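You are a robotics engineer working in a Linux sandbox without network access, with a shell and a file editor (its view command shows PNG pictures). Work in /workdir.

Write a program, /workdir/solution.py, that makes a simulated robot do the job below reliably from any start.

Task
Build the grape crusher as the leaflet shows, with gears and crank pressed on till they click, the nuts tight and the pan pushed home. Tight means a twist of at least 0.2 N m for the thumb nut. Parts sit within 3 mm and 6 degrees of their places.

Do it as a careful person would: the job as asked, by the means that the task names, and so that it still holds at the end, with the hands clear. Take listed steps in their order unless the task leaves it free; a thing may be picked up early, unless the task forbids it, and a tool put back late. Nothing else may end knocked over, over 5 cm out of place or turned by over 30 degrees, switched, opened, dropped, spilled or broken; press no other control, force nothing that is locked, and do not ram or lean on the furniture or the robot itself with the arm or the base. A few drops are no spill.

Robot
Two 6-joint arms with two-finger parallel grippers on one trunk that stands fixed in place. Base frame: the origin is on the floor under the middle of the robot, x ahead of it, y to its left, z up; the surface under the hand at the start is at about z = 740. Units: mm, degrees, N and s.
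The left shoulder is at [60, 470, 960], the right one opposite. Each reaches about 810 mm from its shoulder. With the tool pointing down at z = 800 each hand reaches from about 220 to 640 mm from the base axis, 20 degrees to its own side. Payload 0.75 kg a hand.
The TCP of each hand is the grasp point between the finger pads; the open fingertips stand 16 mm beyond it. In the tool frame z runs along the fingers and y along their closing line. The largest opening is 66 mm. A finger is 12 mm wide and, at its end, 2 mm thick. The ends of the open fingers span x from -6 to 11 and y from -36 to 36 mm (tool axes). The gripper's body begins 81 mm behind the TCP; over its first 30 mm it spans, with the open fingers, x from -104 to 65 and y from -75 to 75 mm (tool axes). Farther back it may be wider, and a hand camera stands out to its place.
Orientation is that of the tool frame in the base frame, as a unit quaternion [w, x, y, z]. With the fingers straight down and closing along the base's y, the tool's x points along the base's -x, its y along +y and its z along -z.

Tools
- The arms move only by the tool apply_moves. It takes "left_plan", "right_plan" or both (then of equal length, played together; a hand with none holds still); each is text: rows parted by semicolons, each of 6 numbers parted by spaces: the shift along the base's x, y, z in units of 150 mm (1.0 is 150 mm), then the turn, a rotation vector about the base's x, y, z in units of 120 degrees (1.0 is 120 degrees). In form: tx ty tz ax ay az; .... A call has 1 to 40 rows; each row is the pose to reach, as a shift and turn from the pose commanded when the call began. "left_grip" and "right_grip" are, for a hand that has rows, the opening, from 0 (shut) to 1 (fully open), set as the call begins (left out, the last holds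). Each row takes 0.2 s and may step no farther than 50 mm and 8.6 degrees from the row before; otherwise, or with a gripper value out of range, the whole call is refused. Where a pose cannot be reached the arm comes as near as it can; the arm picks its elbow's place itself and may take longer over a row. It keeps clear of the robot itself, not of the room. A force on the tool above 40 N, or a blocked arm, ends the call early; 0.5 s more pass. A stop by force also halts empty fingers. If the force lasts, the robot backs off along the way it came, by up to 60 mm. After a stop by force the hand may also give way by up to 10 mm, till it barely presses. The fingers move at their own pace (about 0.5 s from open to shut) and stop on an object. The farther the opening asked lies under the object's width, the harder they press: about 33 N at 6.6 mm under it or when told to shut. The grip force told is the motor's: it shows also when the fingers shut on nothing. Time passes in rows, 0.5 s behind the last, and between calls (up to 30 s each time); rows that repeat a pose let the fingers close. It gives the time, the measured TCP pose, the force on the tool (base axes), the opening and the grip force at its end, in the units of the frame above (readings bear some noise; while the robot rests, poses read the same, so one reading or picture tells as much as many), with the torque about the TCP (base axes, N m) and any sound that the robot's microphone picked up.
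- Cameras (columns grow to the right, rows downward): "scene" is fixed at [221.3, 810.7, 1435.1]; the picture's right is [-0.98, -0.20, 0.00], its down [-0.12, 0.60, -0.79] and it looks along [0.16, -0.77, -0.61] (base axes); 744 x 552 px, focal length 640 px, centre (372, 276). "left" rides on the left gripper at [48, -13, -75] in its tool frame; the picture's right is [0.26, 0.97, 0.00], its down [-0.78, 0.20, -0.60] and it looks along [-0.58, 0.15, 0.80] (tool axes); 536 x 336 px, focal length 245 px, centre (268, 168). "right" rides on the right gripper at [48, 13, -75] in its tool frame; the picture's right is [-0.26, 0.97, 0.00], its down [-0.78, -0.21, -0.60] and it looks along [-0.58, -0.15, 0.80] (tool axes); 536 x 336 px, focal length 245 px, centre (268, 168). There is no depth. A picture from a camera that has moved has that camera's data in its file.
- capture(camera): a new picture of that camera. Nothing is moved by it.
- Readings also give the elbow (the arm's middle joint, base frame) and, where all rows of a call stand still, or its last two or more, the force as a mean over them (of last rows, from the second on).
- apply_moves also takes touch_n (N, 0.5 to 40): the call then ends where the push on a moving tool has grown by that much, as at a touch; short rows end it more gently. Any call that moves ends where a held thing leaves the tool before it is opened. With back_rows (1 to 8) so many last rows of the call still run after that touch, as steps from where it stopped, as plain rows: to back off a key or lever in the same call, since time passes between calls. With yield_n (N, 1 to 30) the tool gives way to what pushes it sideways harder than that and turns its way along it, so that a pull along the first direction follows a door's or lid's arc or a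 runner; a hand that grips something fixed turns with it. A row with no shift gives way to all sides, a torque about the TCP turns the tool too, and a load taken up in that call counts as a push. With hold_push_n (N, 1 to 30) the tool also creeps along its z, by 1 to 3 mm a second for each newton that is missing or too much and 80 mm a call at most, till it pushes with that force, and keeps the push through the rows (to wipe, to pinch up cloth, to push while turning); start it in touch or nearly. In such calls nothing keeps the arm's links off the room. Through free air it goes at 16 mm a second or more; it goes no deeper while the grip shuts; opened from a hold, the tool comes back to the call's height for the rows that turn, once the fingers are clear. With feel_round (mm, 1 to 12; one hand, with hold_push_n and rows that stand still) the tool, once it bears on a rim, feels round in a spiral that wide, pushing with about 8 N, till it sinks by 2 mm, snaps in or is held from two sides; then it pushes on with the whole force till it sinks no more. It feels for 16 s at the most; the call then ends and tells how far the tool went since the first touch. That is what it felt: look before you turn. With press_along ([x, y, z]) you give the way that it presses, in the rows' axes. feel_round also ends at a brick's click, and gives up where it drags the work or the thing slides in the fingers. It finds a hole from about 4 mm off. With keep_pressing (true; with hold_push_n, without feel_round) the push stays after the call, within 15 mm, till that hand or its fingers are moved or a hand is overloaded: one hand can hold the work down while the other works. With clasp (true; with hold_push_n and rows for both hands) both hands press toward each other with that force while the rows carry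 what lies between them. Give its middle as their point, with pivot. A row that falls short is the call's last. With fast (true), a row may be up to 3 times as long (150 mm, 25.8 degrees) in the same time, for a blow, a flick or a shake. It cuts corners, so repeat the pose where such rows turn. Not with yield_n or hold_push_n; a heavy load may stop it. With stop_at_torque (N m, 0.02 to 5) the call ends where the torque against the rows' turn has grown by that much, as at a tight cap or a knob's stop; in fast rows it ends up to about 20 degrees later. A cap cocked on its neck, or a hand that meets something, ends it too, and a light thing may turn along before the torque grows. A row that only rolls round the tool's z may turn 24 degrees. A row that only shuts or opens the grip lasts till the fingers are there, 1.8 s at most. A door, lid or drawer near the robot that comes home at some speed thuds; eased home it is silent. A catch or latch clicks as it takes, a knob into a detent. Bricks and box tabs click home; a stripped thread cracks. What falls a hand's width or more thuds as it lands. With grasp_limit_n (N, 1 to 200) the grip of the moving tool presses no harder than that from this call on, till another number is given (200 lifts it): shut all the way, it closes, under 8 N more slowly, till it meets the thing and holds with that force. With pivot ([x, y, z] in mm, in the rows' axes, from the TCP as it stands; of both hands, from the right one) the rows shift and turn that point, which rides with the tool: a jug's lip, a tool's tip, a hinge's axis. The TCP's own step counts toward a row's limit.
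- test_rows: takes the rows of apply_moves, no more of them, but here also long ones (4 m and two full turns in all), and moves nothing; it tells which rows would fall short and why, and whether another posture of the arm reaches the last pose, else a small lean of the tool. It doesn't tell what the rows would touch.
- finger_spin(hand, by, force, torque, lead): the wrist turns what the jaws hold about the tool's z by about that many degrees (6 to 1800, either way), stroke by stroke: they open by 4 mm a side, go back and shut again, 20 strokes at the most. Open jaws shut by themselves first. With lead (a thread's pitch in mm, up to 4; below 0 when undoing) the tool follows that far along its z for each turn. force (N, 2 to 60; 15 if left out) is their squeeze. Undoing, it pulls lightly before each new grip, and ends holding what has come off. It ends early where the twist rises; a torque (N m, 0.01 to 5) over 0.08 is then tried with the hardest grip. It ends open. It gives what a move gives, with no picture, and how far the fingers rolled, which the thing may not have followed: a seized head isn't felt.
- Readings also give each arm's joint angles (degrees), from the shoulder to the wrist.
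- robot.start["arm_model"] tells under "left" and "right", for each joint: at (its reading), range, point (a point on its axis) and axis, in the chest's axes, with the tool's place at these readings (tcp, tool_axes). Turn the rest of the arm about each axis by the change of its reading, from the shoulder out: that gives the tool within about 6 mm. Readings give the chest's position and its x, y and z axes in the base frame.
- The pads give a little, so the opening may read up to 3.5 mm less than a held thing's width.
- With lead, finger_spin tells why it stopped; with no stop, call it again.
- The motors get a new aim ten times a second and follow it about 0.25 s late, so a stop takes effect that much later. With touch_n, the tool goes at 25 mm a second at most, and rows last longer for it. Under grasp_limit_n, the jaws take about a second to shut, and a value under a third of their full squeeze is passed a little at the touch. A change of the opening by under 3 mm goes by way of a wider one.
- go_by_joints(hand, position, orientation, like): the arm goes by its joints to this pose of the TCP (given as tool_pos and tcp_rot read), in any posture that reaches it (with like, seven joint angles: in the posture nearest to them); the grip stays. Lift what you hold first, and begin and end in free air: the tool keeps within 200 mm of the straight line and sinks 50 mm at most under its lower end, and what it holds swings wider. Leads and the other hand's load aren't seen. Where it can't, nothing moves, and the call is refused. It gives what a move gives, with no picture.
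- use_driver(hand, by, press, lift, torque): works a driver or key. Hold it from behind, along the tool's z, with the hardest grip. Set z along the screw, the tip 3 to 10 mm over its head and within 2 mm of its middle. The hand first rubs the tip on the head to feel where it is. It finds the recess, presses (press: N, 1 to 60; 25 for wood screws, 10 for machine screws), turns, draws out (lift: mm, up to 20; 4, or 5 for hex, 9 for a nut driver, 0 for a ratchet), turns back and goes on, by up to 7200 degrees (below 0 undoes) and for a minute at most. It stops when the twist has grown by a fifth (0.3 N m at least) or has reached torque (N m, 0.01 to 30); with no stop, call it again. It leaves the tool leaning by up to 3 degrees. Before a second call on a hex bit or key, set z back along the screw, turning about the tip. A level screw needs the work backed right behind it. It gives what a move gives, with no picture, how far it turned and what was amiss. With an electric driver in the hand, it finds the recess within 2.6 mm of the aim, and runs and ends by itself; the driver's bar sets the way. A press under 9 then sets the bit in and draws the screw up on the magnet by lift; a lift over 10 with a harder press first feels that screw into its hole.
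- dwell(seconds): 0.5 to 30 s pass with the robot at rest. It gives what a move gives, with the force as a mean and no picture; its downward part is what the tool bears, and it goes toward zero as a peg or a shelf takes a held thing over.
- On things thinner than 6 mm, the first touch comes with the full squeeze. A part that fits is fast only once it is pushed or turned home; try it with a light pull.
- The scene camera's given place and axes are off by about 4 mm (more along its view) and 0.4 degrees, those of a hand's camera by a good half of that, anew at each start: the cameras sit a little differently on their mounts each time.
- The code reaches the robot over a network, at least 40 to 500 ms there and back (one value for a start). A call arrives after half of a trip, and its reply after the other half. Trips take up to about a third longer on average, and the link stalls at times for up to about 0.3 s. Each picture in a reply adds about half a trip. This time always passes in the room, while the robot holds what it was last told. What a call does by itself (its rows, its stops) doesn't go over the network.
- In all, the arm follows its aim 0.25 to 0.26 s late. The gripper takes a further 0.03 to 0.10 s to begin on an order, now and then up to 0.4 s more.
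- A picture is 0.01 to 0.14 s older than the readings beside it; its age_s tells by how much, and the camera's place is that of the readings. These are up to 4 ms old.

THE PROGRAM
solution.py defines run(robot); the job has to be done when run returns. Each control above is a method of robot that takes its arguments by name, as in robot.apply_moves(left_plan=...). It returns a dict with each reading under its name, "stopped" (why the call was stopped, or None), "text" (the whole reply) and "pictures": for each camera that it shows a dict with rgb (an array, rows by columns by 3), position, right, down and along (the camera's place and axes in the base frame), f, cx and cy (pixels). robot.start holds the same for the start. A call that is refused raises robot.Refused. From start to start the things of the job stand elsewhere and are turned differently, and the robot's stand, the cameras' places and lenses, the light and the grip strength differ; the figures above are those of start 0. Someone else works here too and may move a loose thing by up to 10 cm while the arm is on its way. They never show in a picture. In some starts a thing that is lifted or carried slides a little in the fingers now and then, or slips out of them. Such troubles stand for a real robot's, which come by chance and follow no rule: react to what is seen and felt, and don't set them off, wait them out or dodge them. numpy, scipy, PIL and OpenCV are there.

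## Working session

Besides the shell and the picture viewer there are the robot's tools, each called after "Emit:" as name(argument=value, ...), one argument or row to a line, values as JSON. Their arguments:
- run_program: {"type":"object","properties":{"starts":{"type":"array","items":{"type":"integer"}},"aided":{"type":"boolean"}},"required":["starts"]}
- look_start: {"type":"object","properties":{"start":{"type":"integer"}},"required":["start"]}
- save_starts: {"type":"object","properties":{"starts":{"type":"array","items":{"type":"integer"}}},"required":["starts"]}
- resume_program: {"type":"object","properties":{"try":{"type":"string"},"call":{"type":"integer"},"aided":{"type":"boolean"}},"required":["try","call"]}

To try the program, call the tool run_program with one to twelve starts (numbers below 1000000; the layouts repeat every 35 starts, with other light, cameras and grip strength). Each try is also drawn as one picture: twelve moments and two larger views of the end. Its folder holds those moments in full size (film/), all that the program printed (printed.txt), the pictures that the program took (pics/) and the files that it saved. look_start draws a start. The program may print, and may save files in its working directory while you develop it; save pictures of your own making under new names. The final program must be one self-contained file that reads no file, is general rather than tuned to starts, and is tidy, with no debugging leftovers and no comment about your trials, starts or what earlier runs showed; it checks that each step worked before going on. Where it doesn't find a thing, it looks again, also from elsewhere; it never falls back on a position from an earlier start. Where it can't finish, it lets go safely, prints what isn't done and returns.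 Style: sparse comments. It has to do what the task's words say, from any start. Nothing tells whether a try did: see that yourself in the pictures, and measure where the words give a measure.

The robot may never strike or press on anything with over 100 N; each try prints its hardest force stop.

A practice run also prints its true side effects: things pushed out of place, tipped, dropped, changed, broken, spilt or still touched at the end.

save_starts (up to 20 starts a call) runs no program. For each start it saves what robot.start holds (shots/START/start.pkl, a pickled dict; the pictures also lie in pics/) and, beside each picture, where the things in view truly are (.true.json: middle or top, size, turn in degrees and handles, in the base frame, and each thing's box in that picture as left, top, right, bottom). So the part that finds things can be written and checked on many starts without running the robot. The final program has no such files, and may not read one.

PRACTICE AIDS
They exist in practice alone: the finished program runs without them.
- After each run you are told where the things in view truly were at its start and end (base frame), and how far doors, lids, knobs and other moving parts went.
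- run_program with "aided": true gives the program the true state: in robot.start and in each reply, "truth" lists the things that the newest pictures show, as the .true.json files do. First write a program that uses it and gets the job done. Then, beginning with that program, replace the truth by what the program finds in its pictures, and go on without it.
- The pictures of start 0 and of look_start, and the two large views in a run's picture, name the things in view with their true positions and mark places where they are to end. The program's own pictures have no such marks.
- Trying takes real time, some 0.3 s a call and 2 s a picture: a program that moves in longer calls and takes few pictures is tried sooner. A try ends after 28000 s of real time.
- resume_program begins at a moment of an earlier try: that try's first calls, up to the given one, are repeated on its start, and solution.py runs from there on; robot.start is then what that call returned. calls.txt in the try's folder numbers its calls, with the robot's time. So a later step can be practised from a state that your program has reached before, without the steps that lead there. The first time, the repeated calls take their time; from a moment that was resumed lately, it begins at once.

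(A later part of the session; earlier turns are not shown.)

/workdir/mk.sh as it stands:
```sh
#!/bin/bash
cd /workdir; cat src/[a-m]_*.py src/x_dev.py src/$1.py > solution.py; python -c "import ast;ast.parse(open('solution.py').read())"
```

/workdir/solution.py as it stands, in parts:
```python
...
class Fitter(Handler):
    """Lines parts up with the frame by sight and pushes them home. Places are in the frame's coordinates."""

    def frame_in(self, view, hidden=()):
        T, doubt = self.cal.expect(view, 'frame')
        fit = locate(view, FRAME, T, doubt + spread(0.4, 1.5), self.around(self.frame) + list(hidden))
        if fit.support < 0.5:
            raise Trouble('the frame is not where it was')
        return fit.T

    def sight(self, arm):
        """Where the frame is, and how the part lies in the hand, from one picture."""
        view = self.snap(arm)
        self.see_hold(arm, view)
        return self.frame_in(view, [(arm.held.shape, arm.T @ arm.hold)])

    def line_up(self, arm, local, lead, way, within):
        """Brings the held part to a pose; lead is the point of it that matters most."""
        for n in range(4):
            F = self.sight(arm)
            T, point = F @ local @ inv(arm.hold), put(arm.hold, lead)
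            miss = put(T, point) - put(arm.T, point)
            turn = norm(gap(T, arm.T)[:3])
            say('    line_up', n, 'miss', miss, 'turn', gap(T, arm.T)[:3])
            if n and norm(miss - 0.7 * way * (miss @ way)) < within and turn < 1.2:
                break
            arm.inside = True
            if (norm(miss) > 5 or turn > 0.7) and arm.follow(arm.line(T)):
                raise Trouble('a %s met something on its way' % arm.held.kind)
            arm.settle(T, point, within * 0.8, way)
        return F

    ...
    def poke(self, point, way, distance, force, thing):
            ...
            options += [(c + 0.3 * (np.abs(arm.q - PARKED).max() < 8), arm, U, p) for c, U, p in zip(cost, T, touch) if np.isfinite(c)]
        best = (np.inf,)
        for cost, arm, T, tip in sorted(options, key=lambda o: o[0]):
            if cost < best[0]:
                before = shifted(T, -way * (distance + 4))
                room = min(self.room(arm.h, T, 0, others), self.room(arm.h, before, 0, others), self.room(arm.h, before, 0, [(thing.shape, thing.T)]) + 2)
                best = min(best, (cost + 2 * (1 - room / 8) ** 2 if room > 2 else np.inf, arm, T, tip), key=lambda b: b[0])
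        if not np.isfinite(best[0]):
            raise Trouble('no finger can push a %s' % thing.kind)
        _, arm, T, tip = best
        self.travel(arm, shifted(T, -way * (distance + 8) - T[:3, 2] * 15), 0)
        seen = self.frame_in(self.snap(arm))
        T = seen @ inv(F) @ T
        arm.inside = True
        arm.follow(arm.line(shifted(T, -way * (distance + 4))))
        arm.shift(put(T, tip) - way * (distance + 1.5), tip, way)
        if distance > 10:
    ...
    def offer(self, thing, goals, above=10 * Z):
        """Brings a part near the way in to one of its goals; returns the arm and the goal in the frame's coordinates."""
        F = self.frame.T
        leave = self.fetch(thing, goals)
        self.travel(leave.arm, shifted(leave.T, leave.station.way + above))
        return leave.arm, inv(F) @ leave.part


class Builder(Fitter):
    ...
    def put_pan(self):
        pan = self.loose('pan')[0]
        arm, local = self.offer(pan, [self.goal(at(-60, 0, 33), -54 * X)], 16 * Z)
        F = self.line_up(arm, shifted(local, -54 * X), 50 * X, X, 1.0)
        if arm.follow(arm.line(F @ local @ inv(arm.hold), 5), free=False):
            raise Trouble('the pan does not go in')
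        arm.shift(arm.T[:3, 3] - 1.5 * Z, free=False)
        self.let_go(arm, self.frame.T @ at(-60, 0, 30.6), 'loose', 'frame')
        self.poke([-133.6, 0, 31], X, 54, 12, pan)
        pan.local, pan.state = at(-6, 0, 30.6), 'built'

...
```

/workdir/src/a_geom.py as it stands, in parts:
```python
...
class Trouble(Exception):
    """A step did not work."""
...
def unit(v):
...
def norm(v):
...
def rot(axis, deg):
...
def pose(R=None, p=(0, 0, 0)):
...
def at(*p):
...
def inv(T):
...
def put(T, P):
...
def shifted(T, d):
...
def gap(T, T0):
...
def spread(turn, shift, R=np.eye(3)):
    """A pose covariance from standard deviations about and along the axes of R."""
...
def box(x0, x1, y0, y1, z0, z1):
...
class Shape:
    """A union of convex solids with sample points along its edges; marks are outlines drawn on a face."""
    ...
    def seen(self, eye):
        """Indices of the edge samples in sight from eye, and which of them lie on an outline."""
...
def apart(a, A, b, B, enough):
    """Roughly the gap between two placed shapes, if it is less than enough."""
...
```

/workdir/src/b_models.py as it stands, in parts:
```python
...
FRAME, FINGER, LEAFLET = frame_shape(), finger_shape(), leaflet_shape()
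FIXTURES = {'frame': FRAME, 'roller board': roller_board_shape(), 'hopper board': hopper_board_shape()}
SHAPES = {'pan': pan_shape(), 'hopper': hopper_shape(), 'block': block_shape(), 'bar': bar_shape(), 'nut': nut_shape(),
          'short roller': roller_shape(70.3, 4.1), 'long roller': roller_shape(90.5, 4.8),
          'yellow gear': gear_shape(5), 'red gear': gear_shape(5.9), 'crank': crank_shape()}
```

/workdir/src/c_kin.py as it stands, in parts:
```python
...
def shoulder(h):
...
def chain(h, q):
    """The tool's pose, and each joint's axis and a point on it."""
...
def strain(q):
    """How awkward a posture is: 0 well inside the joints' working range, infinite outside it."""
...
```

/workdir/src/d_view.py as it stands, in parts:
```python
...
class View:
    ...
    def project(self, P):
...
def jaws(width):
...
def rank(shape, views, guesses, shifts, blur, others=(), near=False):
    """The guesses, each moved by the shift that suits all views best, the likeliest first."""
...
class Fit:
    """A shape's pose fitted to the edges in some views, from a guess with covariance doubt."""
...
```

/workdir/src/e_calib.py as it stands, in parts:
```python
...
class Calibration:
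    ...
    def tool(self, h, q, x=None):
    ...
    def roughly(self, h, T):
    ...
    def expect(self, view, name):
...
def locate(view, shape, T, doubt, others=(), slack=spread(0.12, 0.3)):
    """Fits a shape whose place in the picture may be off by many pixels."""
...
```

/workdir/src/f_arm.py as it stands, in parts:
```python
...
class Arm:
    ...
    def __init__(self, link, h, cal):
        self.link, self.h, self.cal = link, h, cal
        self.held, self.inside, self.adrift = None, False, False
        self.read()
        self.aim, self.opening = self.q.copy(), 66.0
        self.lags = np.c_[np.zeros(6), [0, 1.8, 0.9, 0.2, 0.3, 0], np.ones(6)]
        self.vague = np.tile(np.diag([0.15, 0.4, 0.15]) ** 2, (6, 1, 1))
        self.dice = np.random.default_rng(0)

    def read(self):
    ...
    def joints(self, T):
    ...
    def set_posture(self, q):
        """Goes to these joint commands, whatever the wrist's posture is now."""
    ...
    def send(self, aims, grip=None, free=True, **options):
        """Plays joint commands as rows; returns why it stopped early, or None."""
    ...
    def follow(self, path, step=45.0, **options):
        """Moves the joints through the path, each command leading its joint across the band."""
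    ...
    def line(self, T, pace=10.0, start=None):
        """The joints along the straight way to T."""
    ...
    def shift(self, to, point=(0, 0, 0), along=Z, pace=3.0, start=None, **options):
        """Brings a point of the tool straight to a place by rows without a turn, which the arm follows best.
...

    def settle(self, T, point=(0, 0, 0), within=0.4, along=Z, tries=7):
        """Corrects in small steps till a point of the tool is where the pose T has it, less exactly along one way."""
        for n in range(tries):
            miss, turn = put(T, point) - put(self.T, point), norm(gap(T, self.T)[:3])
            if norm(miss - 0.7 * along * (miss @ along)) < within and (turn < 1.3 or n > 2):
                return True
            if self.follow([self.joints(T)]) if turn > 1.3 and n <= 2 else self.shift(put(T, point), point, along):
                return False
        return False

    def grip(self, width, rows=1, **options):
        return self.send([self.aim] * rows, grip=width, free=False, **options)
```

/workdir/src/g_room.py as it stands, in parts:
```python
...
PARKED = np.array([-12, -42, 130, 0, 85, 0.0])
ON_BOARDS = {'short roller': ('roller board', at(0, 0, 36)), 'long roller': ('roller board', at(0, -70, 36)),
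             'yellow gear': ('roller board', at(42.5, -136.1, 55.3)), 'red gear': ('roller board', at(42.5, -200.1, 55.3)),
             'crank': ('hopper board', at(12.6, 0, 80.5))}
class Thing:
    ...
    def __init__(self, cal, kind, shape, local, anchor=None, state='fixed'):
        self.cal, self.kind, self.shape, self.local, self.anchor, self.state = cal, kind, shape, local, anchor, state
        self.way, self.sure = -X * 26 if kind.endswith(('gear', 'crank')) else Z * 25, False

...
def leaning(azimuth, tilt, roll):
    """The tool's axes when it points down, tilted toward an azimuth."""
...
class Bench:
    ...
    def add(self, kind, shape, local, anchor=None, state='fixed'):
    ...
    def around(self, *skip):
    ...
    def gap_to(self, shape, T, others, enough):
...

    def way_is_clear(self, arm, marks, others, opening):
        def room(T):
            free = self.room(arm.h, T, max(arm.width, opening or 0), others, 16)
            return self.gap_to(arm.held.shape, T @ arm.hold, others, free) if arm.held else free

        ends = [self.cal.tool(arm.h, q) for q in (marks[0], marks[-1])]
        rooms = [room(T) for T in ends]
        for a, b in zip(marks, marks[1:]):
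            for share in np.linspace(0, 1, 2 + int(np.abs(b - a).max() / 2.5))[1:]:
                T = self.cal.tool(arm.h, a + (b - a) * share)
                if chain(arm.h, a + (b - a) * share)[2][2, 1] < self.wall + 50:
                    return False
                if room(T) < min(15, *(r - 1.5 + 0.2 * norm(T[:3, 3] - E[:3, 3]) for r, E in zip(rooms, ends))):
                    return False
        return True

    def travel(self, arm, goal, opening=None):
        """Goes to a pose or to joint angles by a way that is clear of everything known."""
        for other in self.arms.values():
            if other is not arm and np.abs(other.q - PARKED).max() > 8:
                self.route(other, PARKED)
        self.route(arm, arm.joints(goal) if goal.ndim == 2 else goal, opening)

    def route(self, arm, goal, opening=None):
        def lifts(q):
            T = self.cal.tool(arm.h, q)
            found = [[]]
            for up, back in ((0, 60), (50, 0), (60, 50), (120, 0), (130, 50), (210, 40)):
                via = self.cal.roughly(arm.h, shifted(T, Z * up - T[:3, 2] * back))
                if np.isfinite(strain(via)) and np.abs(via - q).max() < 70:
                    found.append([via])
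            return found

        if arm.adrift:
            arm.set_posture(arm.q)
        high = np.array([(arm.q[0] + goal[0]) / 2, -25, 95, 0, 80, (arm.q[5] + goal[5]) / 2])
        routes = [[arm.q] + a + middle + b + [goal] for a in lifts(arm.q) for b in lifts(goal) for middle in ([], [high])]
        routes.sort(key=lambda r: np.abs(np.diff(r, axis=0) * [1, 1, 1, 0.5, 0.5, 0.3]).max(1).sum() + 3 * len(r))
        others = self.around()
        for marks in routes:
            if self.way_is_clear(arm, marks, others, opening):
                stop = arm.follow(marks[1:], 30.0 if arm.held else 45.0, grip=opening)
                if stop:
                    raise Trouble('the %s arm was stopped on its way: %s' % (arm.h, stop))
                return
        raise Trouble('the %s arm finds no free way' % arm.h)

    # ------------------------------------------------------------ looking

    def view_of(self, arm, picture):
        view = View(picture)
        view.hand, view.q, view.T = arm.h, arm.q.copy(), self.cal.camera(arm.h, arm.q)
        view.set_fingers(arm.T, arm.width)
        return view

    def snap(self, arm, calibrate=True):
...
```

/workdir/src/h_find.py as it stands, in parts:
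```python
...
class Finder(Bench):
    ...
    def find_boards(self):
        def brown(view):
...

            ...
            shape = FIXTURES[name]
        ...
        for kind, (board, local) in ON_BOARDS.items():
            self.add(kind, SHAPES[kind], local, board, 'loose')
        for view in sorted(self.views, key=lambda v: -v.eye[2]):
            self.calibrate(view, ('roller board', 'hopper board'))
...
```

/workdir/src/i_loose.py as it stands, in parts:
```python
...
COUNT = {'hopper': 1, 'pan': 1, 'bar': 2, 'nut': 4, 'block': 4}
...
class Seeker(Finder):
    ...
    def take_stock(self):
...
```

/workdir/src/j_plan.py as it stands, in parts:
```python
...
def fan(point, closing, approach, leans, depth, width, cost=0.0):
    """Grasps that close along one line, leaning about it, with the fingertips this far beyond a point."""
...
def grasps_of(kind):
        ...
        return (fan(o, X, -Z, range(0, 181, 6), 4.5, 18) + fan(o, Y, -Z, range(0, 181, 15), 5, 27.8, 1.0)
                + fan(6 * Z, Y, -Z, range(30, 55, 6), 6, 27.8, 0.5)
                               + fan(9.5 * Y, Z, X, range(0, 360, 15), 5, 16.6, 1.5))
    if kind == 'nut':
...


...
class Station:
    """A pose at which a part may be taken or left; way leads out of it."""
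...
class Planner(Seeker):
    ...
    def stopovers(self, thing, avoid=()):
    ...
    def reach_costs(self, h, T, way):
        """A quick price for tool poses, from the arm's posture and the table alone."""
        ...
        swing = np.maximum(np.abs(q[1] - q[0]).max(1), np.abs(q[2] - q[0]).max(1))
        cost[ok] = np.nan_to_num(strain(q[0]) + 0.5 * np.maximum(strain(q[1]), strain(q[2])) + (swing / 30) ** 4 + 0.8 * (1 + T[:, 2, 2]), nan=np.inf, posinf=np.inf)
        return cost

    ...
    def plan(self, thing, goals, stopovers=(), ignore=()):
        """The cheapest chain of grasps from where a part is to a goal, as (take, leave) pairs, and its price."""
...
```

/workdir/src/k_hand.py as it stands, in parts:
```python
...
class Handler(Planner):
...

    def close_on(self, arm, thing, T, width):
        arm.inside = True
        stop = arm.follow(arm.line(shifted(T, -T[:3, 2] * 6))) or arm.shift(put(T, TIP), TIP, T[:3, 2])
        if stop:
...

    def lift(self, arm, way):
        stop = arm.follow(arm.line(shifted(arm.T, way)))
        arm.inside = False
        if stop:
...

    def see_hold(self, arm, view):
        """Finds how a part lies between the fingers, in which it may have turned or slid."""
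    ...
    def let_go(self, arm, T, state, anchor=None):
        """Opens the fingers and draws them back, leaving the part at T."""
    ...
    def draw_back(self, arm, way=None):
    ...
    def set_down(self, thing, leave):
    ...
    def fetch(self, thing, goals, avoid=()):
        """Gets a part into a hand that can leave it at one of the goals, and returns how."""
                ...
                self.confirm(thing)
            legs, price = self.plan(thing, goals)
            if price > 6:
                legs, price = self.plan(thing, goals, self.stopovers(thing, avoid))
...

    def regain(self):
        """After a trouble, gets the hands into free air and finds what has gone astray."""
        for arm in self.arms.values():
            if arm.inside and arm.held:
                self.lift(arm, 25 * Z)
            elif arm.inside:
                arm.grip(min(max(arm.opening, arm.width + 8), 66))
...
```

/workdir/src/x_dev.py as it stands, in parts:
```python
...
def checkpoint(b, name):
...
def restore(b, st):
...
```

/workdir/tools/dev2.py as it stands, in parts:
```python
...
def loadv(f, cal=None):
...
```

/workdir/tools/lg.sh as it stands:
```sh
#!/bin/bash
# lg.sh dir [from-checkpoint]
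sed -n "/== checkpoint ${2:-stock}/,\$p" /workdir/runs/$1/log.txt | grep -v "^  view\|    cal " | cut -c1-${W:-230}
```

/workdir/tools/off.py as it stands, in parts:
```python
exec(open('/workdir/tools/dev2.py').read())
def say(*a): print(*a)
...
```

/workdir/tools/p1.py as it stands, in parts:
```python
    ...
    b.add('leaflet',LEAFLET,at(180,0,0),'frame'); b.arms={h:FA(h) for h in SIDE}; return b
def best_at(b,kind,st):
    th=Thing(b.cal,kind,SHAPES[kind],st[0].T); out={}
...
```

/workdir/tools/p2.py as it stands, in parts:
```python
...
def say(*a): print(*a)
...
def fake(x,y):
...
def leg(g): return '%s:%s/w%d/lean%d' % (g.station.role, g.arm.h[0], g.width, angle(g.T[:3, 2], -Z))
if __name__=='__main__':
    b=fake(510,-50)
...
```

```bash
cd /workdir && W=200 tools/lg.sh 019_start9 b1 | grep -v "^right_\|^chest\|^left_" | head -70; W=200 tools/lg.sh 019_start3 | grep "TROUBLE\|block [bas]\|went\|!"
```

```text
== checkpoint b1 call 91 t 196.30
  recover done t 196.30 
  regain done t 196.30 
  plan block loose [402.1  -54.67 747.8 ] inf [] 
  plan block loose [294.4   39.56 746.63] inf [] 
  plan block loose [538.04 129.69 748.13] inf [] 
  inspect ('block',) [402.1  -54.67 747.8 ] -> block [401.42 -54.6  747.47] [-0.   -0.01  1.  ] 0.63 0.78 
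  plan block loose [401.42 -54.6  747.47] inf [] 
  plan block loose [401.42 -54.6  747.47] 13.84 [('start:r/w27/lean30', 'table:r/w27/lean29'), ('table:l/w18/lean36', 'table:l/w18/lean54'), ('table:r/w18/lean23', 'goal:r/w18/lean66')] (12.4s cpu-wal
  refit block True [402.01 -54.57 749.05] 
  close_on block width 26.80 of 27.80 miss [-0.29 -0.03 -0.57  0.05  0.53  0.75] [-2.5 -3.8  0.7] 
    hold block sup 0.81 size 343 change [ 0.95 -0.55  0.45 -0.86  0.05  0.61] width 26.80
  take done t 245.90 
  plan block held [402.01 -54.57 749.05] inf [] 
  plan block held [402.01 -54.57 749.05] 12.99 [('start:r/w27/lean30', 'table:r/w27/lean30'), ('table:l/w18/lean36', 'table:l/w18/lean54'), ('table:r/w18/lean30', 'goal:r/w18/lean59')] (17.0s cpu-wall
    hold block sup 0.84 size 324 change [ 0.57  0.44  0.49  0.07 -0.03  0.05] width 26.80
  refit block True [372.57  -0.15 748.53] 
  set_down done t 281.50 
  plan block loose [372.57  -0.15 748.53] inf [] 
  plan block loose [372.57  -0.15 748.53] 9.88 [('start:l/w18/lean35', 'table:l/w18/lean54'), ('table:r/w18/lean30', 'goal:r/w18/lean59')] (11.1s cpu-wall)
  refit block True [372.43   0.86 748.53] 
  close_on block width 17.40 of 18 miss [ 0.06  0.02 -0.25  0.38 -0.33  0.06] [-2.2  4.6  1.6] 
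    hold block sup 0.83 size 282 change [-1.2   2.11 -1.2   0.78 -0.12  0.38] width 17.40
  take done t 312.00 
  plan block held [372.43   0.86 748.53] inf [] 
  plan block held [372.43   0.86 748.53] 8.67 [('start:l/w18/lean34', 'table:l/w18/lean56'), ('table:r/w18/lean23', 'goal:r/w18/lean66')] 
    hold block sup 0.78 size 295 change [ 0.23 -0.53  0.46 -0.39 -0.01  0.67] width 17.40
  refit block True [ 353.71 -120.24  753.12] 
  set_down done t 326.40 
  plan block loose [ 353.71 -120.24  753.12] 3.63 [('start:r/w18/lean24', 'goal:r/w18/lean66')] 
  refit block True [ 353.46 -121.01  755.07] 
  close_on block width 17.40 of 18 miss [-0.21 -0.12  0.45  0.06  0.61  0.31] [1.7 3.3 1.8] 
    hold block sup 0.75 size 195 change [ 0.86  0.34  0.53 -0.27  0.21  1.78] width 17.40
  take done t 345.10 
  plan block held [ 353.46 -121.01  755.07] 3.40 [('start:r/w18/lean25', 'goal:r/w18/lean66')] 
    hold block sup 0.80 size 123 change [-0.09 -0.28 -0.61 -0.42 -0.07  1.01] width 17.40
    frame [ 0.    0.27  0.04 -1.25  0.6   0.59]
    line_up 0 miss [ -2.83   3.52 -10.83] turn [-0.05  0.74  0.1 ]
    hold block sup 0.68 size 189 change [ 0.32  0.7   0.49 -0.19  0.11  0.58] width 17.40
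    frame [ 0.03 -0.05 -0.06 -0.93 -0.38 -0.45]
    line_up 1 miss [-0.14 -1.28  0.71] turn [ 0.93 -1.01  0.37]
    hold block sup 0.81 size 195 change [-0.27  1.41 -0.72  0.9  -0.05 -1.13] width 17.40
    frame [ 0.04 -0.04  0.05 -0.87  0.35  0.3 ]
    line_up 2 miss [1.44 2.25 1.16] turn [ 0.93  1.04 -0.54]
    hold block sup 0.78 size 145 change [ 0.28  0.1   0.07 -0.16  0.11  0.47] width 17.40
    frame [ 0.07  0.08 -0.04 -0.76 -0.07  0.34]
    line_up 3 miss [-1.92 -0.84 -4.66] turn [ 0.35 -0.9   0.45]
    block before [ 0.1  -0.45 -0.11 -0.33  0.09  7.34] [ 8.6  4.5 -2.4]
  STOP apply_moves stopped in row 5 (right hand): it sank and bears again, or is held from two sides; the commanded pose is now the measured one
    block after [ 1.39 -1.73 -2.19 -0.23 -0.79  0.8 ] [-7.  -2.3  1.2] 04.5]
right joints allow a turn about the tool's z of: [280.0, -70.0]
the right tool went since the first touch: [-0.8, -2.5, -2.7]
stopped in row 5 (right hand): it sank and bears again, or is held from two sides; the commanded pose is now the measured one
    hold block sup 0.80 size 108 change [ -0.47 -10.19   0.74   3.13   0.01  -8.85] width 17.40
    frame [-0.47 -0.11  0.24 -0.62 -0.91 -0.65]
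    block seen [ 12.12  -0.74  -2.19  -0.37 -10.7    1.5 ]
== checkpoint b2 call 174 t 402.10
  recover done t 402.10 
  regain done t 402.10 
  inspect ('pan',) [368.59 466.52 769.18] -> pan [369.01 466.29 769.93] [ 0. -0.  1.] 0.72 0.79 
  plan pan loose [369.01 466.29 769.93] 0.10 [('start:l/w16/lean10', 'goal:l/w16/lean9')] 
  refit pan True [368.2  467.63 770.78] 
  close_on pan width 17.60 of 16 miss [ 0.4   0.25  0.29 -0.27 -0.03  1.98] [ 0.8 -1.2  0.3] 
    hold pan sup 0.83 size 1047 change [-0.92  0.83 -0.67  0.13 -0.63 -0.64] width 17.60
  take done t 435.50 
  plan pan held [368.2  467.63 770.78] 0.12 [('start:l/w16/lean9', 'goal:l/w16/lean9')] 
TROUBLE pan the left arm finds no free way
    hold pan sup 0.83 size 1056 change [-0.05 -0.07 -0.04 -0.   -0.08  0.09] width 17.60
  recover done t 435.50 
  regain done t 435.50 
    hold block sup 0.75 size 371 change [-0.45  0.79 -1.13 -0.16 -0.24  0.07] width 17.30
    hold block sup 0.87 size 363 change [ 0.74 -1.71  0.43  0.22 -0.15 -0.25] width 16.90
    hold block sup 0.87 size 364 change [ 0.03 -0.21  0.   -0.03 -0.05  0.  ] width 16.90
    hold block sup 0.87 size 364 change [ 0.1  -0.04  0.01 -0.   -0.03 -0.01] width 16.90
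    hold block sup 0.87 size 367 change [-0.08 -0.04  0.03 -0.04  0.    0.07] width 16.90
    block before [-0.07 -0.05 -0.46 -0.36  0.1  30.95] [-1.5  1.7 -1.9]
    block after [-1.7  -1.15 -0.37  0.12  0.52  1.29] [ 3.9 -2.4  4.5] 
the left tool went since the first touch: [-2.2, 2.6, -28.0]
    hold block sup 0.75 size 175 change [-0.06  1.37 -0.54  0.17 -0.06 -0.13] width 16.90
    block seen [-0.44 -1.22  0.28 -0.11  0.04  1.22]
TROUBLE b2 no grasp gets a block to its place
TROUBLE b2 no grasp gets a block to its place
TROUBLE pan the left arm finds no free way
TROUBLE pan the left arm finds no free way
```

```bash
cd /workdir && grep -n "view\|block seen\|checkpoint" runs/019_start9/log.txt | tail -14; cat > tools/sv.py <<'E'
"sv.py dir n1 n2 ... : sheet of saved views with the believed things drawn"
exec(open('/workdir/tools/dev2.py').read())
d=sys.argv[1]; ims=[]; plain='-p' in sys.argv; s=float(os.environ.get('S',1.3))
ALL={**SHAPES,**FIXTURES,'leaflet':LEAFLET}
for n in [a for a in sys.argv[2:] if a!='-p']:
    v=loadv('/workdir/runs/%s/v%03d.pkl'%(d,int(n))); r=v.rec
    items=[(ALL[k],T) for k,st,T in r['things'] if st!='held' and k in SHAPES]
    if r['hold']: items.append((SHAPES[r['hold'][0]],v.cal.tool(v.hand,v.q)@r['hold'][1]))
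    im=cv2.resize(v.rgb,None,fx=s,fy=s,interpolation=cv2.INTER_CUBIC)
    if not plain:
        for sh,T in items:
            i,_=sh.seen(put(inv(T),v.eye)); P=put(T,sh.P[i]); P=P[put(inv(v.T),P)[:,2]>10]
            for u,w in (v.project(P)+.5)*s-.5:
                if 0<=u<im.shape[1]-1 and 0<=w<im.shape[0]-1: im[int(round(w)),int(round(u))]=(255,0,255)
    im=np.ascontiguousarray(im[::-1,::-1]); cv2.putText(im,str(n),(5,20),0,.6,(255,255,0),2); ims.append(im)
c=int(os.environ.get('C',2))
while len(ims)%c: ims.append(ims[0]*0)
Image.fromarray(np.vstack([np.hstack(ims[i:i+c]) for i in range(0,len(ims),c)])).save('/tmp/o.png')
E
grep -n "def overlay" -A14 tools/dev.py | head -30
```

```text
161:  view 41 right t 351.90 call 140
165:  view 42 right t 363.50 call 149
169:  view 43 right t 373.70 call 158
173:  view 44 right t 383.60 call 167
186:  view 45 right t 397.90 call 171
189:    block seen [ 12.12  -0.74  -2.19  -0.37 -10.7    1.5 ]
190:  view 46 right t 402.10 call 174
192:== checkpoint b2 call 174 t 402.10
195:  view 47 left t 411.30 call 178
197:  view 48 left t 417.20 call 180
200:  view 49 left t 427.00 call 183
204:  view 50 left t 435.50 call 189
209:  view 51 left t 435.50 call 190
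215:== checkpoint pan call 190 t 435.50
14:def overlay(v,items,s=3,crop=None,flip=False):
15-    im=Image.fromarray(v.rgb).resize((v.w*s,v.h*s),Image.BICUBIC); d=ImageDraw.Draw(im)
16-    for sh,T in items:
17-        C=inv(v.T)@T; i,o=sh.seen(inv(C)[:3,3])
18-        a=v.pixel(put(C,sh.P[i]-sh.T[i]*sh.length[i,None]*.25)); b=v.pixel(put(C,sh.P[i]+sh.T[i]*sh.length[i,None]*.25))
19-        ok=v.clear(a)
20-        for p,q,k in zip((a+.5)*s-.5,(b+.5)*s-.5,ok): d.line((*p,*q),fill=(255,0,255) if k else (0,200,255))
21-    if crop is not None: im=im.crop([int(x*s) for x in crop])
22-    return im.rotate(180) if flip else im
23-def sheet(ims,out,cols):
24-    w=max(i.width for i in ims); h=max(i.height for i in ims)
25-    W=Image.new('RGB',(w*cols,h*((len(ims)+cols-1)//cols)))
26-    for i,im in enumerate(ims): W.paste(im,((i%cols)*w,(i//cols)*h))
27-    W.save(out)
28-def quickmask(vs):
```

```bash
cd /workdir && python tools/sv.py 019_start9 44 45 46 50 -p
```

```text
(no output)
```

View /tmp/o.png

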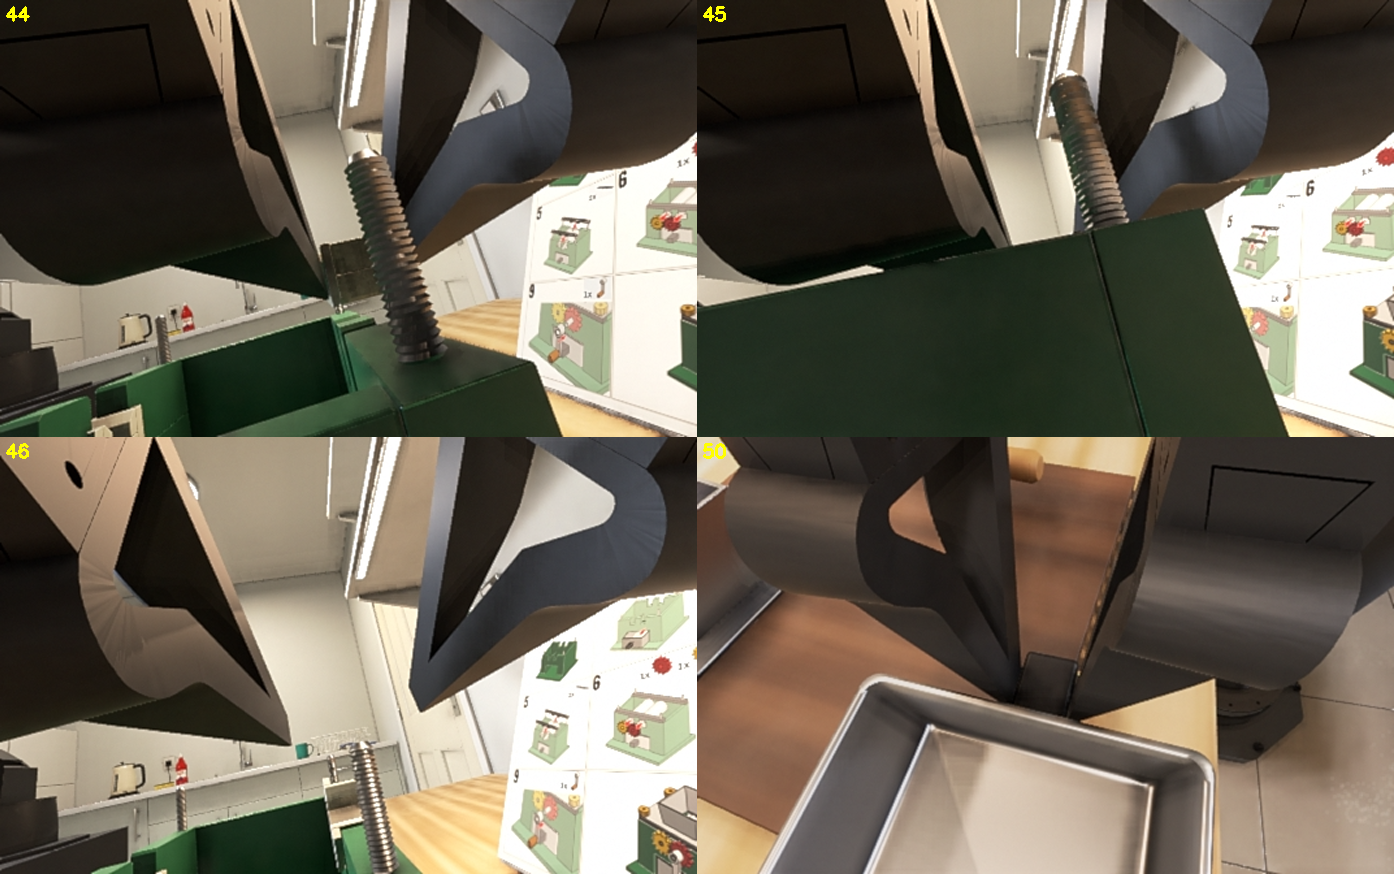

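```bash
cd /workdir && python - <<'E'
p='/workdir/src/g_room.py'; s=open(p).read()
a=s.index("    def way_is_clear"); b=s.index("    def travel")
s=s[:a]+s[b:]
a=s.index("    def route("); b=s.index("    # ------------------------------------------------------------ looking")
s=s[:a]+'''    def route(self, arm, goal, opening=None, also=()):
        def room(q):
            T = self.cal.tool(arm.h, q)
            free = self.room(arm.h, T, max(arm.width, opening or 0), others, 16) if chain(arm.h, q)[2][2, 1] > self.wall + 50 else -99
            return T[:3, 3], self.gap_to(arm.held.shape, T @ arm.hold, others, free) if arm.held else free

        def lifts(q):
            T, found = self.cal.tool(arm.h, q), [[]]
            home, back = unit((shoulder(arm.h) - T[:3, 3]) * [1, 1, 0]), -T[:3, 2]
            for d in (60 * back, 50 * Z, 60 * Z + 50 * back, 120 * Z, 130 * Z + 50 * back, 210 * Z + 40 * back, 30 * Z - 45 * X, 90 * Z - 50 * X, 100 * Z + 60 * home):
                via = self.cal.roughly(arm.h, shifted(T, d))
                if np.isfinite(strain(via)) and np.abs(via - q).max() < 70:
                    found.append([via])
            return found

        def clear(a, b, wanted, slope):
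            key = id(a), id(b), wanted
            if key not in known:
                n = 2 + int(np.abs(b - a).max() / 2.5)
                rooms = (room(a + (b - a) * (k + 1) / n) for k in sorted(range(n), key=lambda k: (k + 1) % 4))
                known[key] = all(free >= min(wanted, *(r - 1.5 + slope * norm(p - end) for end, r in ends)) for p, free in rooms)
            return known[key]

        if arm.adrift:
            arm.set_posture(arm.q)
        others, known = self.around() + list(also), {}
        ends, high = [room(arm.q), room(goal)], np.array([(arm.q[0] + goal[0]) / 2, -25, 95, 0, 80, (arm.q[5] + goal[5]) / 2])
        routes = [[arm.q] + a + middle + b + [goal] for a, b, middle in itertools.product(lifts(arm.q), lifts(goal), ([], [high]))]
        routes.sort(key=lambda r: np.abs(np.diff(r, axis=0) * [1, 1, 1, 0.5, 0.5, 0.3]).max(1).sum() + 3 * len(r))
        for wanted, slope, step in ((15, 0.2, 30 if arm.held else 45), (12, 0.06, 20), (7, 0.02, 15)):
            for marks in routes:
                legs = list(zip(marks, marks[1:]))
                if all(clear(a, b, wanted, slope) for a, b in legs[-1:] + legs[:-1]):
                    stop = arm.follow(marks[1:], step, grip=opening)
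                    if stop:
                        raise Trouble('the %s arm was stopped on its way: %s' % (arm.h, stop))
                    return
        raise Trouble('the %s arm finds no free way' % arm.h)

'''+s[b:]
s=s.replace("self.way, self.sure = -X * 26 if kind.endswith(('gear', 'crank')) else Z * 25, False","self.way, self.sure = 25 * Z, False")
open(p,'w').write(s)

p='/workdir/src/h_find.py'; s=open(p).read()
s=s.replace("""            self.add(kind, SHAPES[kind], local, board, 'loose')
""","""            thing = self.add(kind, SHAPES[kind], local, board, 'loose')
            thing.way = 28 * Z if kind.endswith('roller') else 2 * Z - 26 * thing.T[:3, 0]
""")
open(p,'w').write(s)

p='/workdir/src/j_plan.py'; s=open(p).read()
s=s.replace("""                + fan(6 * Z, Y, -Z, range(30, 55, 6), 6, 27.8, 0.5)
                               + fan(9.5 * Y, Z, X, range(0, 360, 15), 5, 16.6, 1.5))""","""                + sum((fan(4.5 * Z, unit([9, s * 13.9, 0]), -Z, range(18, 55, 6), 3, 33.1, 1.0) for s in (-1, 1)), [])
                + fan(6 * Z, Y, -Z, range(30, 55, 6), 6, 27.8, 1.0) + fan(9.5 * Y, Z, X, range(0, 360, 15), 5, 16.6, 1.5))""")
s=s.replace("""        cost[ok] = np.nan_to_num(strain(q[0]) + 0.5 * np.maximum(strain(q[1]), strain(q[2])) + (swing / 30) ** 4 + 0.8 * (1 + T[:, 2, 2]), nan=np.inf, posinf=np.inf)
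""","""        lean = 0.8 * (1 + T[:, 2, 2]) + 4 * np.minimum(T[:, 2, 0], 0) ** 2
        cost[ok] = np.nan_to_num(strain(q[0]) + 0.5 * np.maximum(strain(q[1]), strain(q[2])) + (swing / 30) ** 4 + lean, nan=np.inf, posinf=np.inf)
""")
open(p,'w').write(s)
E
cat > src/l_fit.py <<'E'


# ---------------------------------------------------------------- putting parts in

POKES = np.array([leaning(a, tilt, roll) for tilt in range(0, 81, 10) for a in (range(-180, 180, 15) if tilt else (0,)) for roll in range(0, 360, 30)])


class Fitter(Handler):
    """Lines parts up with the frame by sight and pushes them home. Places are in the frame's coordinates."""

    def frame_in(self, view, hidden=()):
        T, doubt = self.cal.expect(view, 'frame')
        fit = locate(view, FRAME, T, doubt + spread(0.4, 1.5), self.around(self.frame) + list(hidden))
        if fit.support < 0.5:
            raise Trouble('the frame is not where it was')
        return fit.T

    def sight(self, arm):
        """Where the frame is, and how the part lies in the hand, from one picture."""
        view = self.snap(arm)
        self.see_hold(arm, view)
        return self.frame_in(view, [(arm.held.shape, arm.T @ arm.hold)])

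    def line_up(self, arm, local, lead, way, turn=1.3):
        """Brings the held part to a pose, from farther out along its way; lead is the point of it that matters most."""
        F = self.sight(arm)
        arm.inside = -way
        for n in range(4):
            T, point = F @ local @ inv(arm.hold), put(arm.hold, lead)
            askew = norm(gap(T, arm.T)[:3])
            say('    line_up', n, 'miss', put(T, point) - put(arm.T, point), 'turn', gap(T, arm.T)[:3])
            if n and askew < turn:
                break
            if arm.follow(arm.line(shifted(T, -way * (4 - n)))):
                raise Trouble('a %s met something on its way' % arm.held.kind)
            F = self.sight(arm) if n == 0 else F
        arm.settle(T, point, 0.6, way, 3, 9)
        return F

    def press(self, arm, way, force, seconds=1.0, **options):
        stop = arm.send([arm.aim] * round(seconds * 5), free=False, hold_push_n=force, press_along=list(way), **options)
        arm.aim, arm.adrift = arm.q.copy(), True
        return stop

    def seat(self, arm, local, lead, way, depth, force=6, bottom=True, turn=1.3):
        """Slides the held part in along a way from where it could first touch, feeling round where it sticks."""
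        F = self.line_up(arm, shifted(local, -way * (depth + 5)), lead, way, turn)
        point, goal, way = put(arm.hold, lead), put(F @ local, lead), F[:3, :3] @ way

        def short():
            return (goal - put(arm.T, point)) @ way

        arm.shift(goal - way * (depth + 1.5), point, way)
        say('    seat at entry', gap(inv(F) @ arm.T @ arm.hold, local), arm.force)
        if bottom:
            self.press(arm, way, force, 1 + depth / 16)
        else:
            for _ in range(3):
                if short() > 0.5:
                    arm.shift(goal + way * 0.5, point, way, free=False)
        say('    seat pressed', gap(inv(F) @ arm.T @ arm.hold, local), arm.force, float(short()))
        for _ in range(2):
            if short() > 2:
                self.press(arm, way, max(force, 8), feel_round=3)
                say('    seat felt', gap(inv(F) @ arm.T @ arm.hold, local), arm.force, float(short()))
        if short() > 2.5:
            raise Trouble('a %s does not go in' % arm.held.kind)
        return F

    def found_at(self, thing, view, local, rises=(0,), way=Z):
        """A built part's pose by a picture; it may stand out along a way."""
        F, others = self.frame_in(view, [(thing.shape, thing.T)]), self.around(thing)
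        guesses = [F @ shifted(local, way * d) for d in rises]
        guesses = rank(thing.shape, [view], guesses, np.zeros((1, 3)), 2, others)[:3]
        fit = max((Fit(thing.shape, [view], T, spread(3, 1.2), others=others) for T in guesses), key=lambda f: f.support)
        say('    found', thing.kind, float(fit.support), int(fit.size), gap(inv(F) @ fit.T, local))
        return inv(F) @ fit.T if fit.support > 0.5 else None

    def poke(self, points, way, distance, force, thing):
        """Pushes a part along with the shut fingertips, till one of these points of it is where it belongs."""
        F, others, options = self.frame.T, self.around(thing), []
        way = F[:3, :3] @ way
        tips = np.vstack([put(L, FINGER.solids[0][:4]) for L in jaws(0)])
        weights = np.exp(POKES.transpose(0, 2, 1) @ way @ tips.T)
        touch = weights @ tips / weights.sum(1, keepdims=True)
        for arm, (k, point) in itertools.product(self.arms.values(), enumerate(points)):
            T = np.array([pose(R, put(F, point) - R @ p) for R, p in zip(POKES, touch)])
            cost = self.reach_costs(arm.h, T, -way * (distance + 12)) + (np.degrees(np.arccos(POKES[:, :, 2] @ way)) / 45) ** 2
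            options += [(c + 0.2 * k + 0.3 * (np.abs(arm.q - PARKED).max() < 8), arm, U, p) for c, U, p in zip(cost, T, touch) if np.isfinite(c)]
        best = (np.inf,)
        for cost, arm, T, tip in sorted(options, key=lambda o: o[0]):
            if cost < best[0]:
                before, room = shifted(T, -way * (distance + 4)), self.room(arm.h, T, 0, others)
                if room > 0.5:
                    room = min(room, self.room(arm.h, before, 0, others), self.room(arm.h, before, 0, [(thing.shape, thing.T)]) + 3)
                best = min(best, (cost + 4 * (1 - room / 8) ** 2 if room > 0.5 else np.inf, arm, T, tip, room), key=lambda b: b[0])
        if not np.isfinite(best[0]):
            raise Trouble('no finger can push a %s' % thing.kind)
        _, arm, T, tip, room = best
        say('    poke plan', arm.h, float(best[0]), float(room), T[:3, 2], put(inv(F) @ T, tip))
        self.travel(arm, shifted(T, -way * (distance + 8) - T[:3, 2] * 15), 0)
        seen = self.frame_in(self.snap(arm))
        T, arm.inside = seen @ inv(F) @ T, -way
        arm.follow(arm.line(shifted(T, -way * (distance + 6))))
        arm.shift(put(T, tip) - way * (distance + 1.5), tip, way)
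        if distance > 30:
            arm.follow(arm.line(shifted(T, -way * 5), 5), free=False)
        self.press(arm, way, force, 2.4)
        short = (put(T, tip) - put(arm.T, tip)) @ way
        say('    poke', arm.h, put(inv(seen) @ arm.T, tip), arm.force, float(short))
        self.draw_back(arm, -way * min(distance + 6, 24) - arm.T[:3, 2] * 25)
        return arm, short

    def goal(self, local, way, cost=0.0):
        return Station(self.frame.T @ local, self.frame.T[:3, :3] @ way, cost, 'goal')

    def offer(self, thing, goals, farther=10 * Z):
        """Brings a part near the way in to one of its goals; returns the arm and the goal in the frame's coordinates."""
        F = self.frame.T
        leave = self.fetch(thing, goals)
        self.travel(leave.arm, shifted(leave.T, leave.station.way + farther))
        return leave.arm, inv(F) @ leave.part

    def leave_at(self, arm, local):
        self.let_go(arm, self.frame.T @ local, 'built', 'frame')
        return self.snap(arm)
E
cat > src/m_build.py <<'E'


# ---------------------------------------------------------------- the leaflet's steps

class Builder(Fitter):
    def pick(self, kind, goals):
        """The part of a kind that is easiest to get to its goal."""
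        things = [t for t in self.things if t.kind == kind and t.state != 'built']
        if len(things) > 1:
            things.sort(key=lambda t: min(self.plan(t, goals)[1], 9) + norm(t.T[:3, 3] - goals[0].T[:3, 3]) / 300 - 99 * (t.state == 'held'))
        return things[0]

    def clear_way(self, zone, *kept):
        """Moves the loose parts out of a box in front of the frame."""
        zone = Shape([zone], 30), self.frame.T
        for thing in self.things:
            if thing.state != 'fixed' and thing.kind in COUNT and thing not in kept and (thing.state == 'held' or apart(thing.shape, thing.T, *zone, 1) < 1):
                spots = [s for s in self.stopovers(thing, [zone]) if s.role == 'table']
                self.set_down(thing, self.fetch(thing, spots, [zone]))

    def put_pan(self):
        pan = self.pick('pan', [])
        if pan.state != 'held':
            self.clear_way(box(-205, -56, -62, 62, 0, 80), pan)
        arm, local = self.offer(pan, [self.goal(at(-60, 0, 33), -54 * X)], 16 * Z - 6 * X)
        F = self.line_up(arm, shifted(local, -54 * X), 50 * X, X)
        if arm.follow(arm.line(F @ local @ inv(arm.hold), 5), free=False):
            raise Trouble('the pan does not go in')
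        arm.shift(arm.T[:3, 3] - 1.5 * Z, free=False)
        self.let_go(arm, self.frame.T @ at(-60, 0, 30.6), 'loose', 'frame')
        arm, short = self.poke([[-79.6, 0, 31]], X, 54, 12, pan)
        pan.local, pan.state = at(-6, 0, 30.6), 'built'
        self.found_at(pan, self.snap(arm), pan.local, range(0, 30, 2), -X)

    def put_block(self, x, y):
        home = at(x, y, 95.3)
        goals = [self.goal(home, 34 * Z), self.goal(shifted(home, 24.5 * Z), 11 * Z, 3)]
        block = self.pick('block', goals)
        arm, local = self.offer(block, goals)
        deep = local[2, 3] < 100
        self.seat(arm, shifted(local, 0 * Z if deep else -1 * Z), -8 * Z, -Z, 28 if deep else 4.5, bottom=deep)
        found = self.found_at(block, self.leave_at(arm, home), home, range(0, 27, 2))
        if found is not None and found[2, 3] > 97.5:
            block.local = found
            points = [[x + dx, y + dy, 94.4] for dx in (-2, -5, -7.5) for dy in (0, 2.5, -2.5)]
            arm, short = self.poke(points, -Z, found[2, 3] - 95.3 + 8, 6, block)
            block.local = home
            self.found_at(block, self.snap(arm), home, range(0, 27, 2))

    def put_roller(self, kind, y):
        home = at(0, y, 99.5)
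        roller = self.pick(kind, [])
        arm, local = self.offer(roller, [self.goal(shifted(home, d * Z), (38 - d) * Z, d / 5) for d in (0, 3, 6, 9, 12)], 6 * Z)
        self.seat(arm, local, np.zeros(3), -Z, 130 - local[2, 3])
        self.found_at(roller, self.leave_at(arm, home), home, range(0, 20, 2))

    def put_bar(self, x):
        home = at(x, 0, 114.5)
        goals = [self.goal(home @ pose(rot(Y, -r), r / 8 * Z), 34 * Z, r / 2) for r in (0, 4, 8)]
        bar = self.pick('bar', goals)
        arm, local = self.offer(bar, goals)
        self.seat(arm, local, np.zeros(3), -Z, 27, turn=0.6)
        self.found_at(bar, self.leave_at(arm, home), home, range(0, 30, 2))

    def put_gear(self, kind, y, phases):
        gear = self.pick(kind, [])
        depth = 10 if y > 0 else 30.2
        arm, local = self.offer(gear, [self.goal(pose(rot(X, a), [-65.7, y, 99.5]), -(depth + 7) * X) for a in phases], -8 * X)
        self.seat(arm, local, 5 * X, X, depth, 15)
        found = self.found_at(gear, self.leave_at(arm, local), local, range(0, 10, 2), -X)
        gear.local = local if found is None else found

    def put_hopper(self):
        home = at(0, 0, 123.5)
        hopper = self.pick('hopper', [])
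        arm, local = self.offer(hopper, [self.goal(home, 26 * Z)])
        self.seat(arm, local, np.zeros(3), -Z, 18.5, turn=0.6)
        self.found_at(hopper, self.leave_at(arm, home), home, range(0, 22, 2))

    def put_crank(self):
        crank = self.pick('crank', [])
        arm, local = self.offer(crank, [self.goal(pose(rot(X, a), [-80.3, -21, 99.5]), -27 * X, (a / 60) ** 2) for a in range(-48, 49, 12)], -8 * X)
        self.seat(arm, local, 9 * X, X, 19.4, 15)
        self.found_at(crank, self.leave_at(arm, local), local, range(0, 20, 2), -X)

    def steps(self):
        def mesh():
            first = next(t for t in self.things if t.kind == 'yellow gear').local
            return [15 - math.degrees(math.atan2(first[2, 1], first[1, 1]))]

        return ([('pan', self.put_pan)]
                + [('block%d' % n, lambda p=p: self.put_block(*p)) for n, p in enumerate(itertools.product((50, -50), (21, -21)))]
                + [('short', lambda: self.put_roller('short roller', 21)), ('long', lambda: self.put_roller('long roller', -21))]
                + [('bar0', lambda: self.put_bar(50)), ('bar1', lambda: self.put_bar(-50))]
                + [('yellow', lambda: self.put_gear('yellow gear', 21, range(0, 30, 6))), ('red', lambda: self.put_gear('red gear', -21, mesh()))]
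                + [('hopper', self.put_hopper), ('crank', self.put_crank)])
E
python - <<'E'
p='/workdir/src/k_hand.py'; s=open(p).read()
s=s.replace("""    def close_on(self, arm, thing, T, width):
        arm.inside = True""","""    def close_on(self, arm, thing, T, width):
        arm.inside = unit(thing.way)""")
s=s.replace("""        arm.inside = True
        if arm.follow(arm.line(shifted(T, 6 * Z)))""","""        arm.inside = Z
        if arm.follow(arm.line(shifted(T, 6 * Z)))""")
s=s.replace("arm.inside = False","arm.inside = None")
s=s.replace("""            if arm.inside and arm.held:
                self.lift(arm, 25 * Z)
            elif arm.inside:""","""            if arm.inside is not None and arm.held:
                self.lift(arm, 30 * arm.inside)
            elif arm.inside is not None:""")
s=s.replace("""            legs, price = self.plan(thing, goals)
            if price > 6:""","""            legs, price = self.plan(thing, goals)
            if price > 7:""")
open(p,'w').write(s)
p='/workdir/src/f_arm.py'; s=open(p).read()
s=s.replace("self.held, self.inside, self.adrift = None, False, False","self.held, self.inside, self.adrift = None, None, False")
a=s.index("    def settle"); b=s.index("    def grip")
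s=s[:a]+'''    def settle(self, T, point, within, along, tries, askew=1.3):
        """Corrects in small steps till a point of the tool is where the pose T has it, less exactly along one way."""
        for n in range(tries):
            miss, turned = put(T, point) - put(self.T, point), n == 0 and norm(gap(T, self.T)[:3]) > askew
            if norm(miss - 0.7 * along * (miss @ along)) < within and not turned:
                return
            if self.follow([self.joints(T)]) if turned else self.shift(put(T, point), point, along):
                return

'''+s[b:]
open(p,'w').write(s)
E
cat > src/t8.py <<'E'

def run(robot):
    import traceback
    b = Builder(robot)
    if 'STATE' in globals():
        import base64; restore(b, pickle.loads(base64.b64decode(STATE)))
    else:
        b.take_stock()
        checkpoint(b, 'stock')
    steps = b.steps()
    names = [n for n, _ in steps]
    for name, step in steps[names.index(AFTER) + 1 if globals().get('AFTER') in names else 0:]:
        if name in globals().get('SKIP', ()): continue
        for k in range(4):
            try:
                if k: b.regain()
                step(); break
            except Trouble as e:
                say('TROUBLE', name, e)
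            except Exception:
                say('CRASH', traceback.format_exc()); return
        else:
            say('GAVE UP', name); return
        checkpoint(b, name)
        if name == globals().get('UNTIL'): return
E
./mk.sh t8
cat > tools/p3.py <<'E'
exec(open('/workdir/tools/p2.py').read().split("if __name__")[0])
_p=open('/workdir/tools/p1.py').read(); exec(_p[_p.index('def best_at'):_p.index("if __name__")])
class Halt(Exception): pass
def halt(*a): raise Halt
for x,y in ((480,-150),(480,55),(530,-50),(528,0),(532,50),(579,-55),(576,-97)):
    b=fake(x,y); b.travel=halt; print('==',x,y)
    for c in (21,-21):
        st=[b.goal(at(50,c,95.3),34*Z),b.goal(at(50,c,119.8),11*Z,3)]
        print(best_at(b,'block',st)); t=b.add('block',SHAPES['block'],at(50,c,117),'frame','built'); t0=time.time()
        try: b.poke([[50+dx,c+dy,94.4] for dx in (-2,-5,-7.5) for dy in (0,2.5,-2.5)],-Z,30,6,t)
        except Halt: print(time.time()-t0)
        except Trouble as e: print(e)
        t.local=at(50,c,95.3)
E
python tools/p3.py
```

```text
== 480 -150
R0.6/5/w18/0
    poke plan right 3.674839750615444 0.7210232854767025 [ 0.17  0.   -0.98] [48.  21.  94.4]
4.29171895980835
R0.5/0/w18/0
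    poke plan right 3.4684131844683694 0.8824548069899194 [ 0.  0. -1.] [ 48.  -21.   94.4]
5.0751659870147705
== 480 55
L0.7/23/w18/0 R5.6/59/w18/1
    poke plan left 3.808889042029259 0.7760745058623577 [ 0.34  0.   -0.94] [48.  21.  94.4]
3.630690097808838
L0.8/36/w18/0 R2.3/42/w18/0
    poke plan left 3.8806602718613856 1.0459357646727216 [ 0.5   0.   -0.87] [ 48.  -21.   94.4]
4.0146238803863525
== 530 -50
L5.2/48/w33/1 R2.9/48/w18/0
    poke plan right 4.029756728567449 2.1910122527086813 [ 0.77  0.   -0.64] [48.  21.  94.4]
2.2199292182922363
L8.5/54/w33/1 R1.1/42/w18/0
    poke plan right 3.9023055326309777 1.522407464115263 [ 0.64  0.   -0.77] [ 48.  -21.   94.4]
2.546452045440674
== 528 0
L4.4/59/w18/1 R6.9/42/w33/1
    poke plan left 4.105200759360936 2.1910122527086813 [ 0.77  0.   -0.64] [48.  21.  94.4]
2.4072957038879395
L6.9/42/w33/1 R4.4/59/w18/1
    poke plan right 4.105200759360936 2.1910122527086813 [ 0.77  0.   -0.64] [ 48.  -21.   94.4]
2.594559669494629
== 532 50
L1.3/42/w18/0 R8.6/54/w33/1
    poke plan left 3.9023666271446995 1.5224074641152612 [ 0.64  0.   -0.77] [48.  21.  94.4]
2.369983196258545
L3.2/48/w18/0 R5.2/48/w33/1
    poke plan left 4.045936295050653 2.1910122527086813 [ 0.77  0.   -0.64] [ 48.  -21.   94.4]
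2.419588327407837
== 579 -55
L6.7/54/w33/1 R6.4/54/w27/1
    poke plan right 5.3701876191001015 2.2259345279697715 [ 0.62  0.17 -0.77] [42.5 21.  94.4]
1.6414775848388672
R5.2/48/w27/1
    poke plan right 4.013400171187085 2.1910122527086813 [ 0.77  0.   -0.64] [ 48.  -21.   94.4]
1.5292272567749023
== 576 -97
R5.2/48/w27/1
    poke plan right 3.9937305130484457 2.1910122527086813 [ 0.77  0.   -0.64] [48.  21.  94.4]
1.5193676948547363
R5.0/36/w27/1
    poke plan right 3.9035974665411812 1.522407464115263 [ 0.64  0.   -0.77] [ 48.  -21.   94.4]
1.9914324283599854
```

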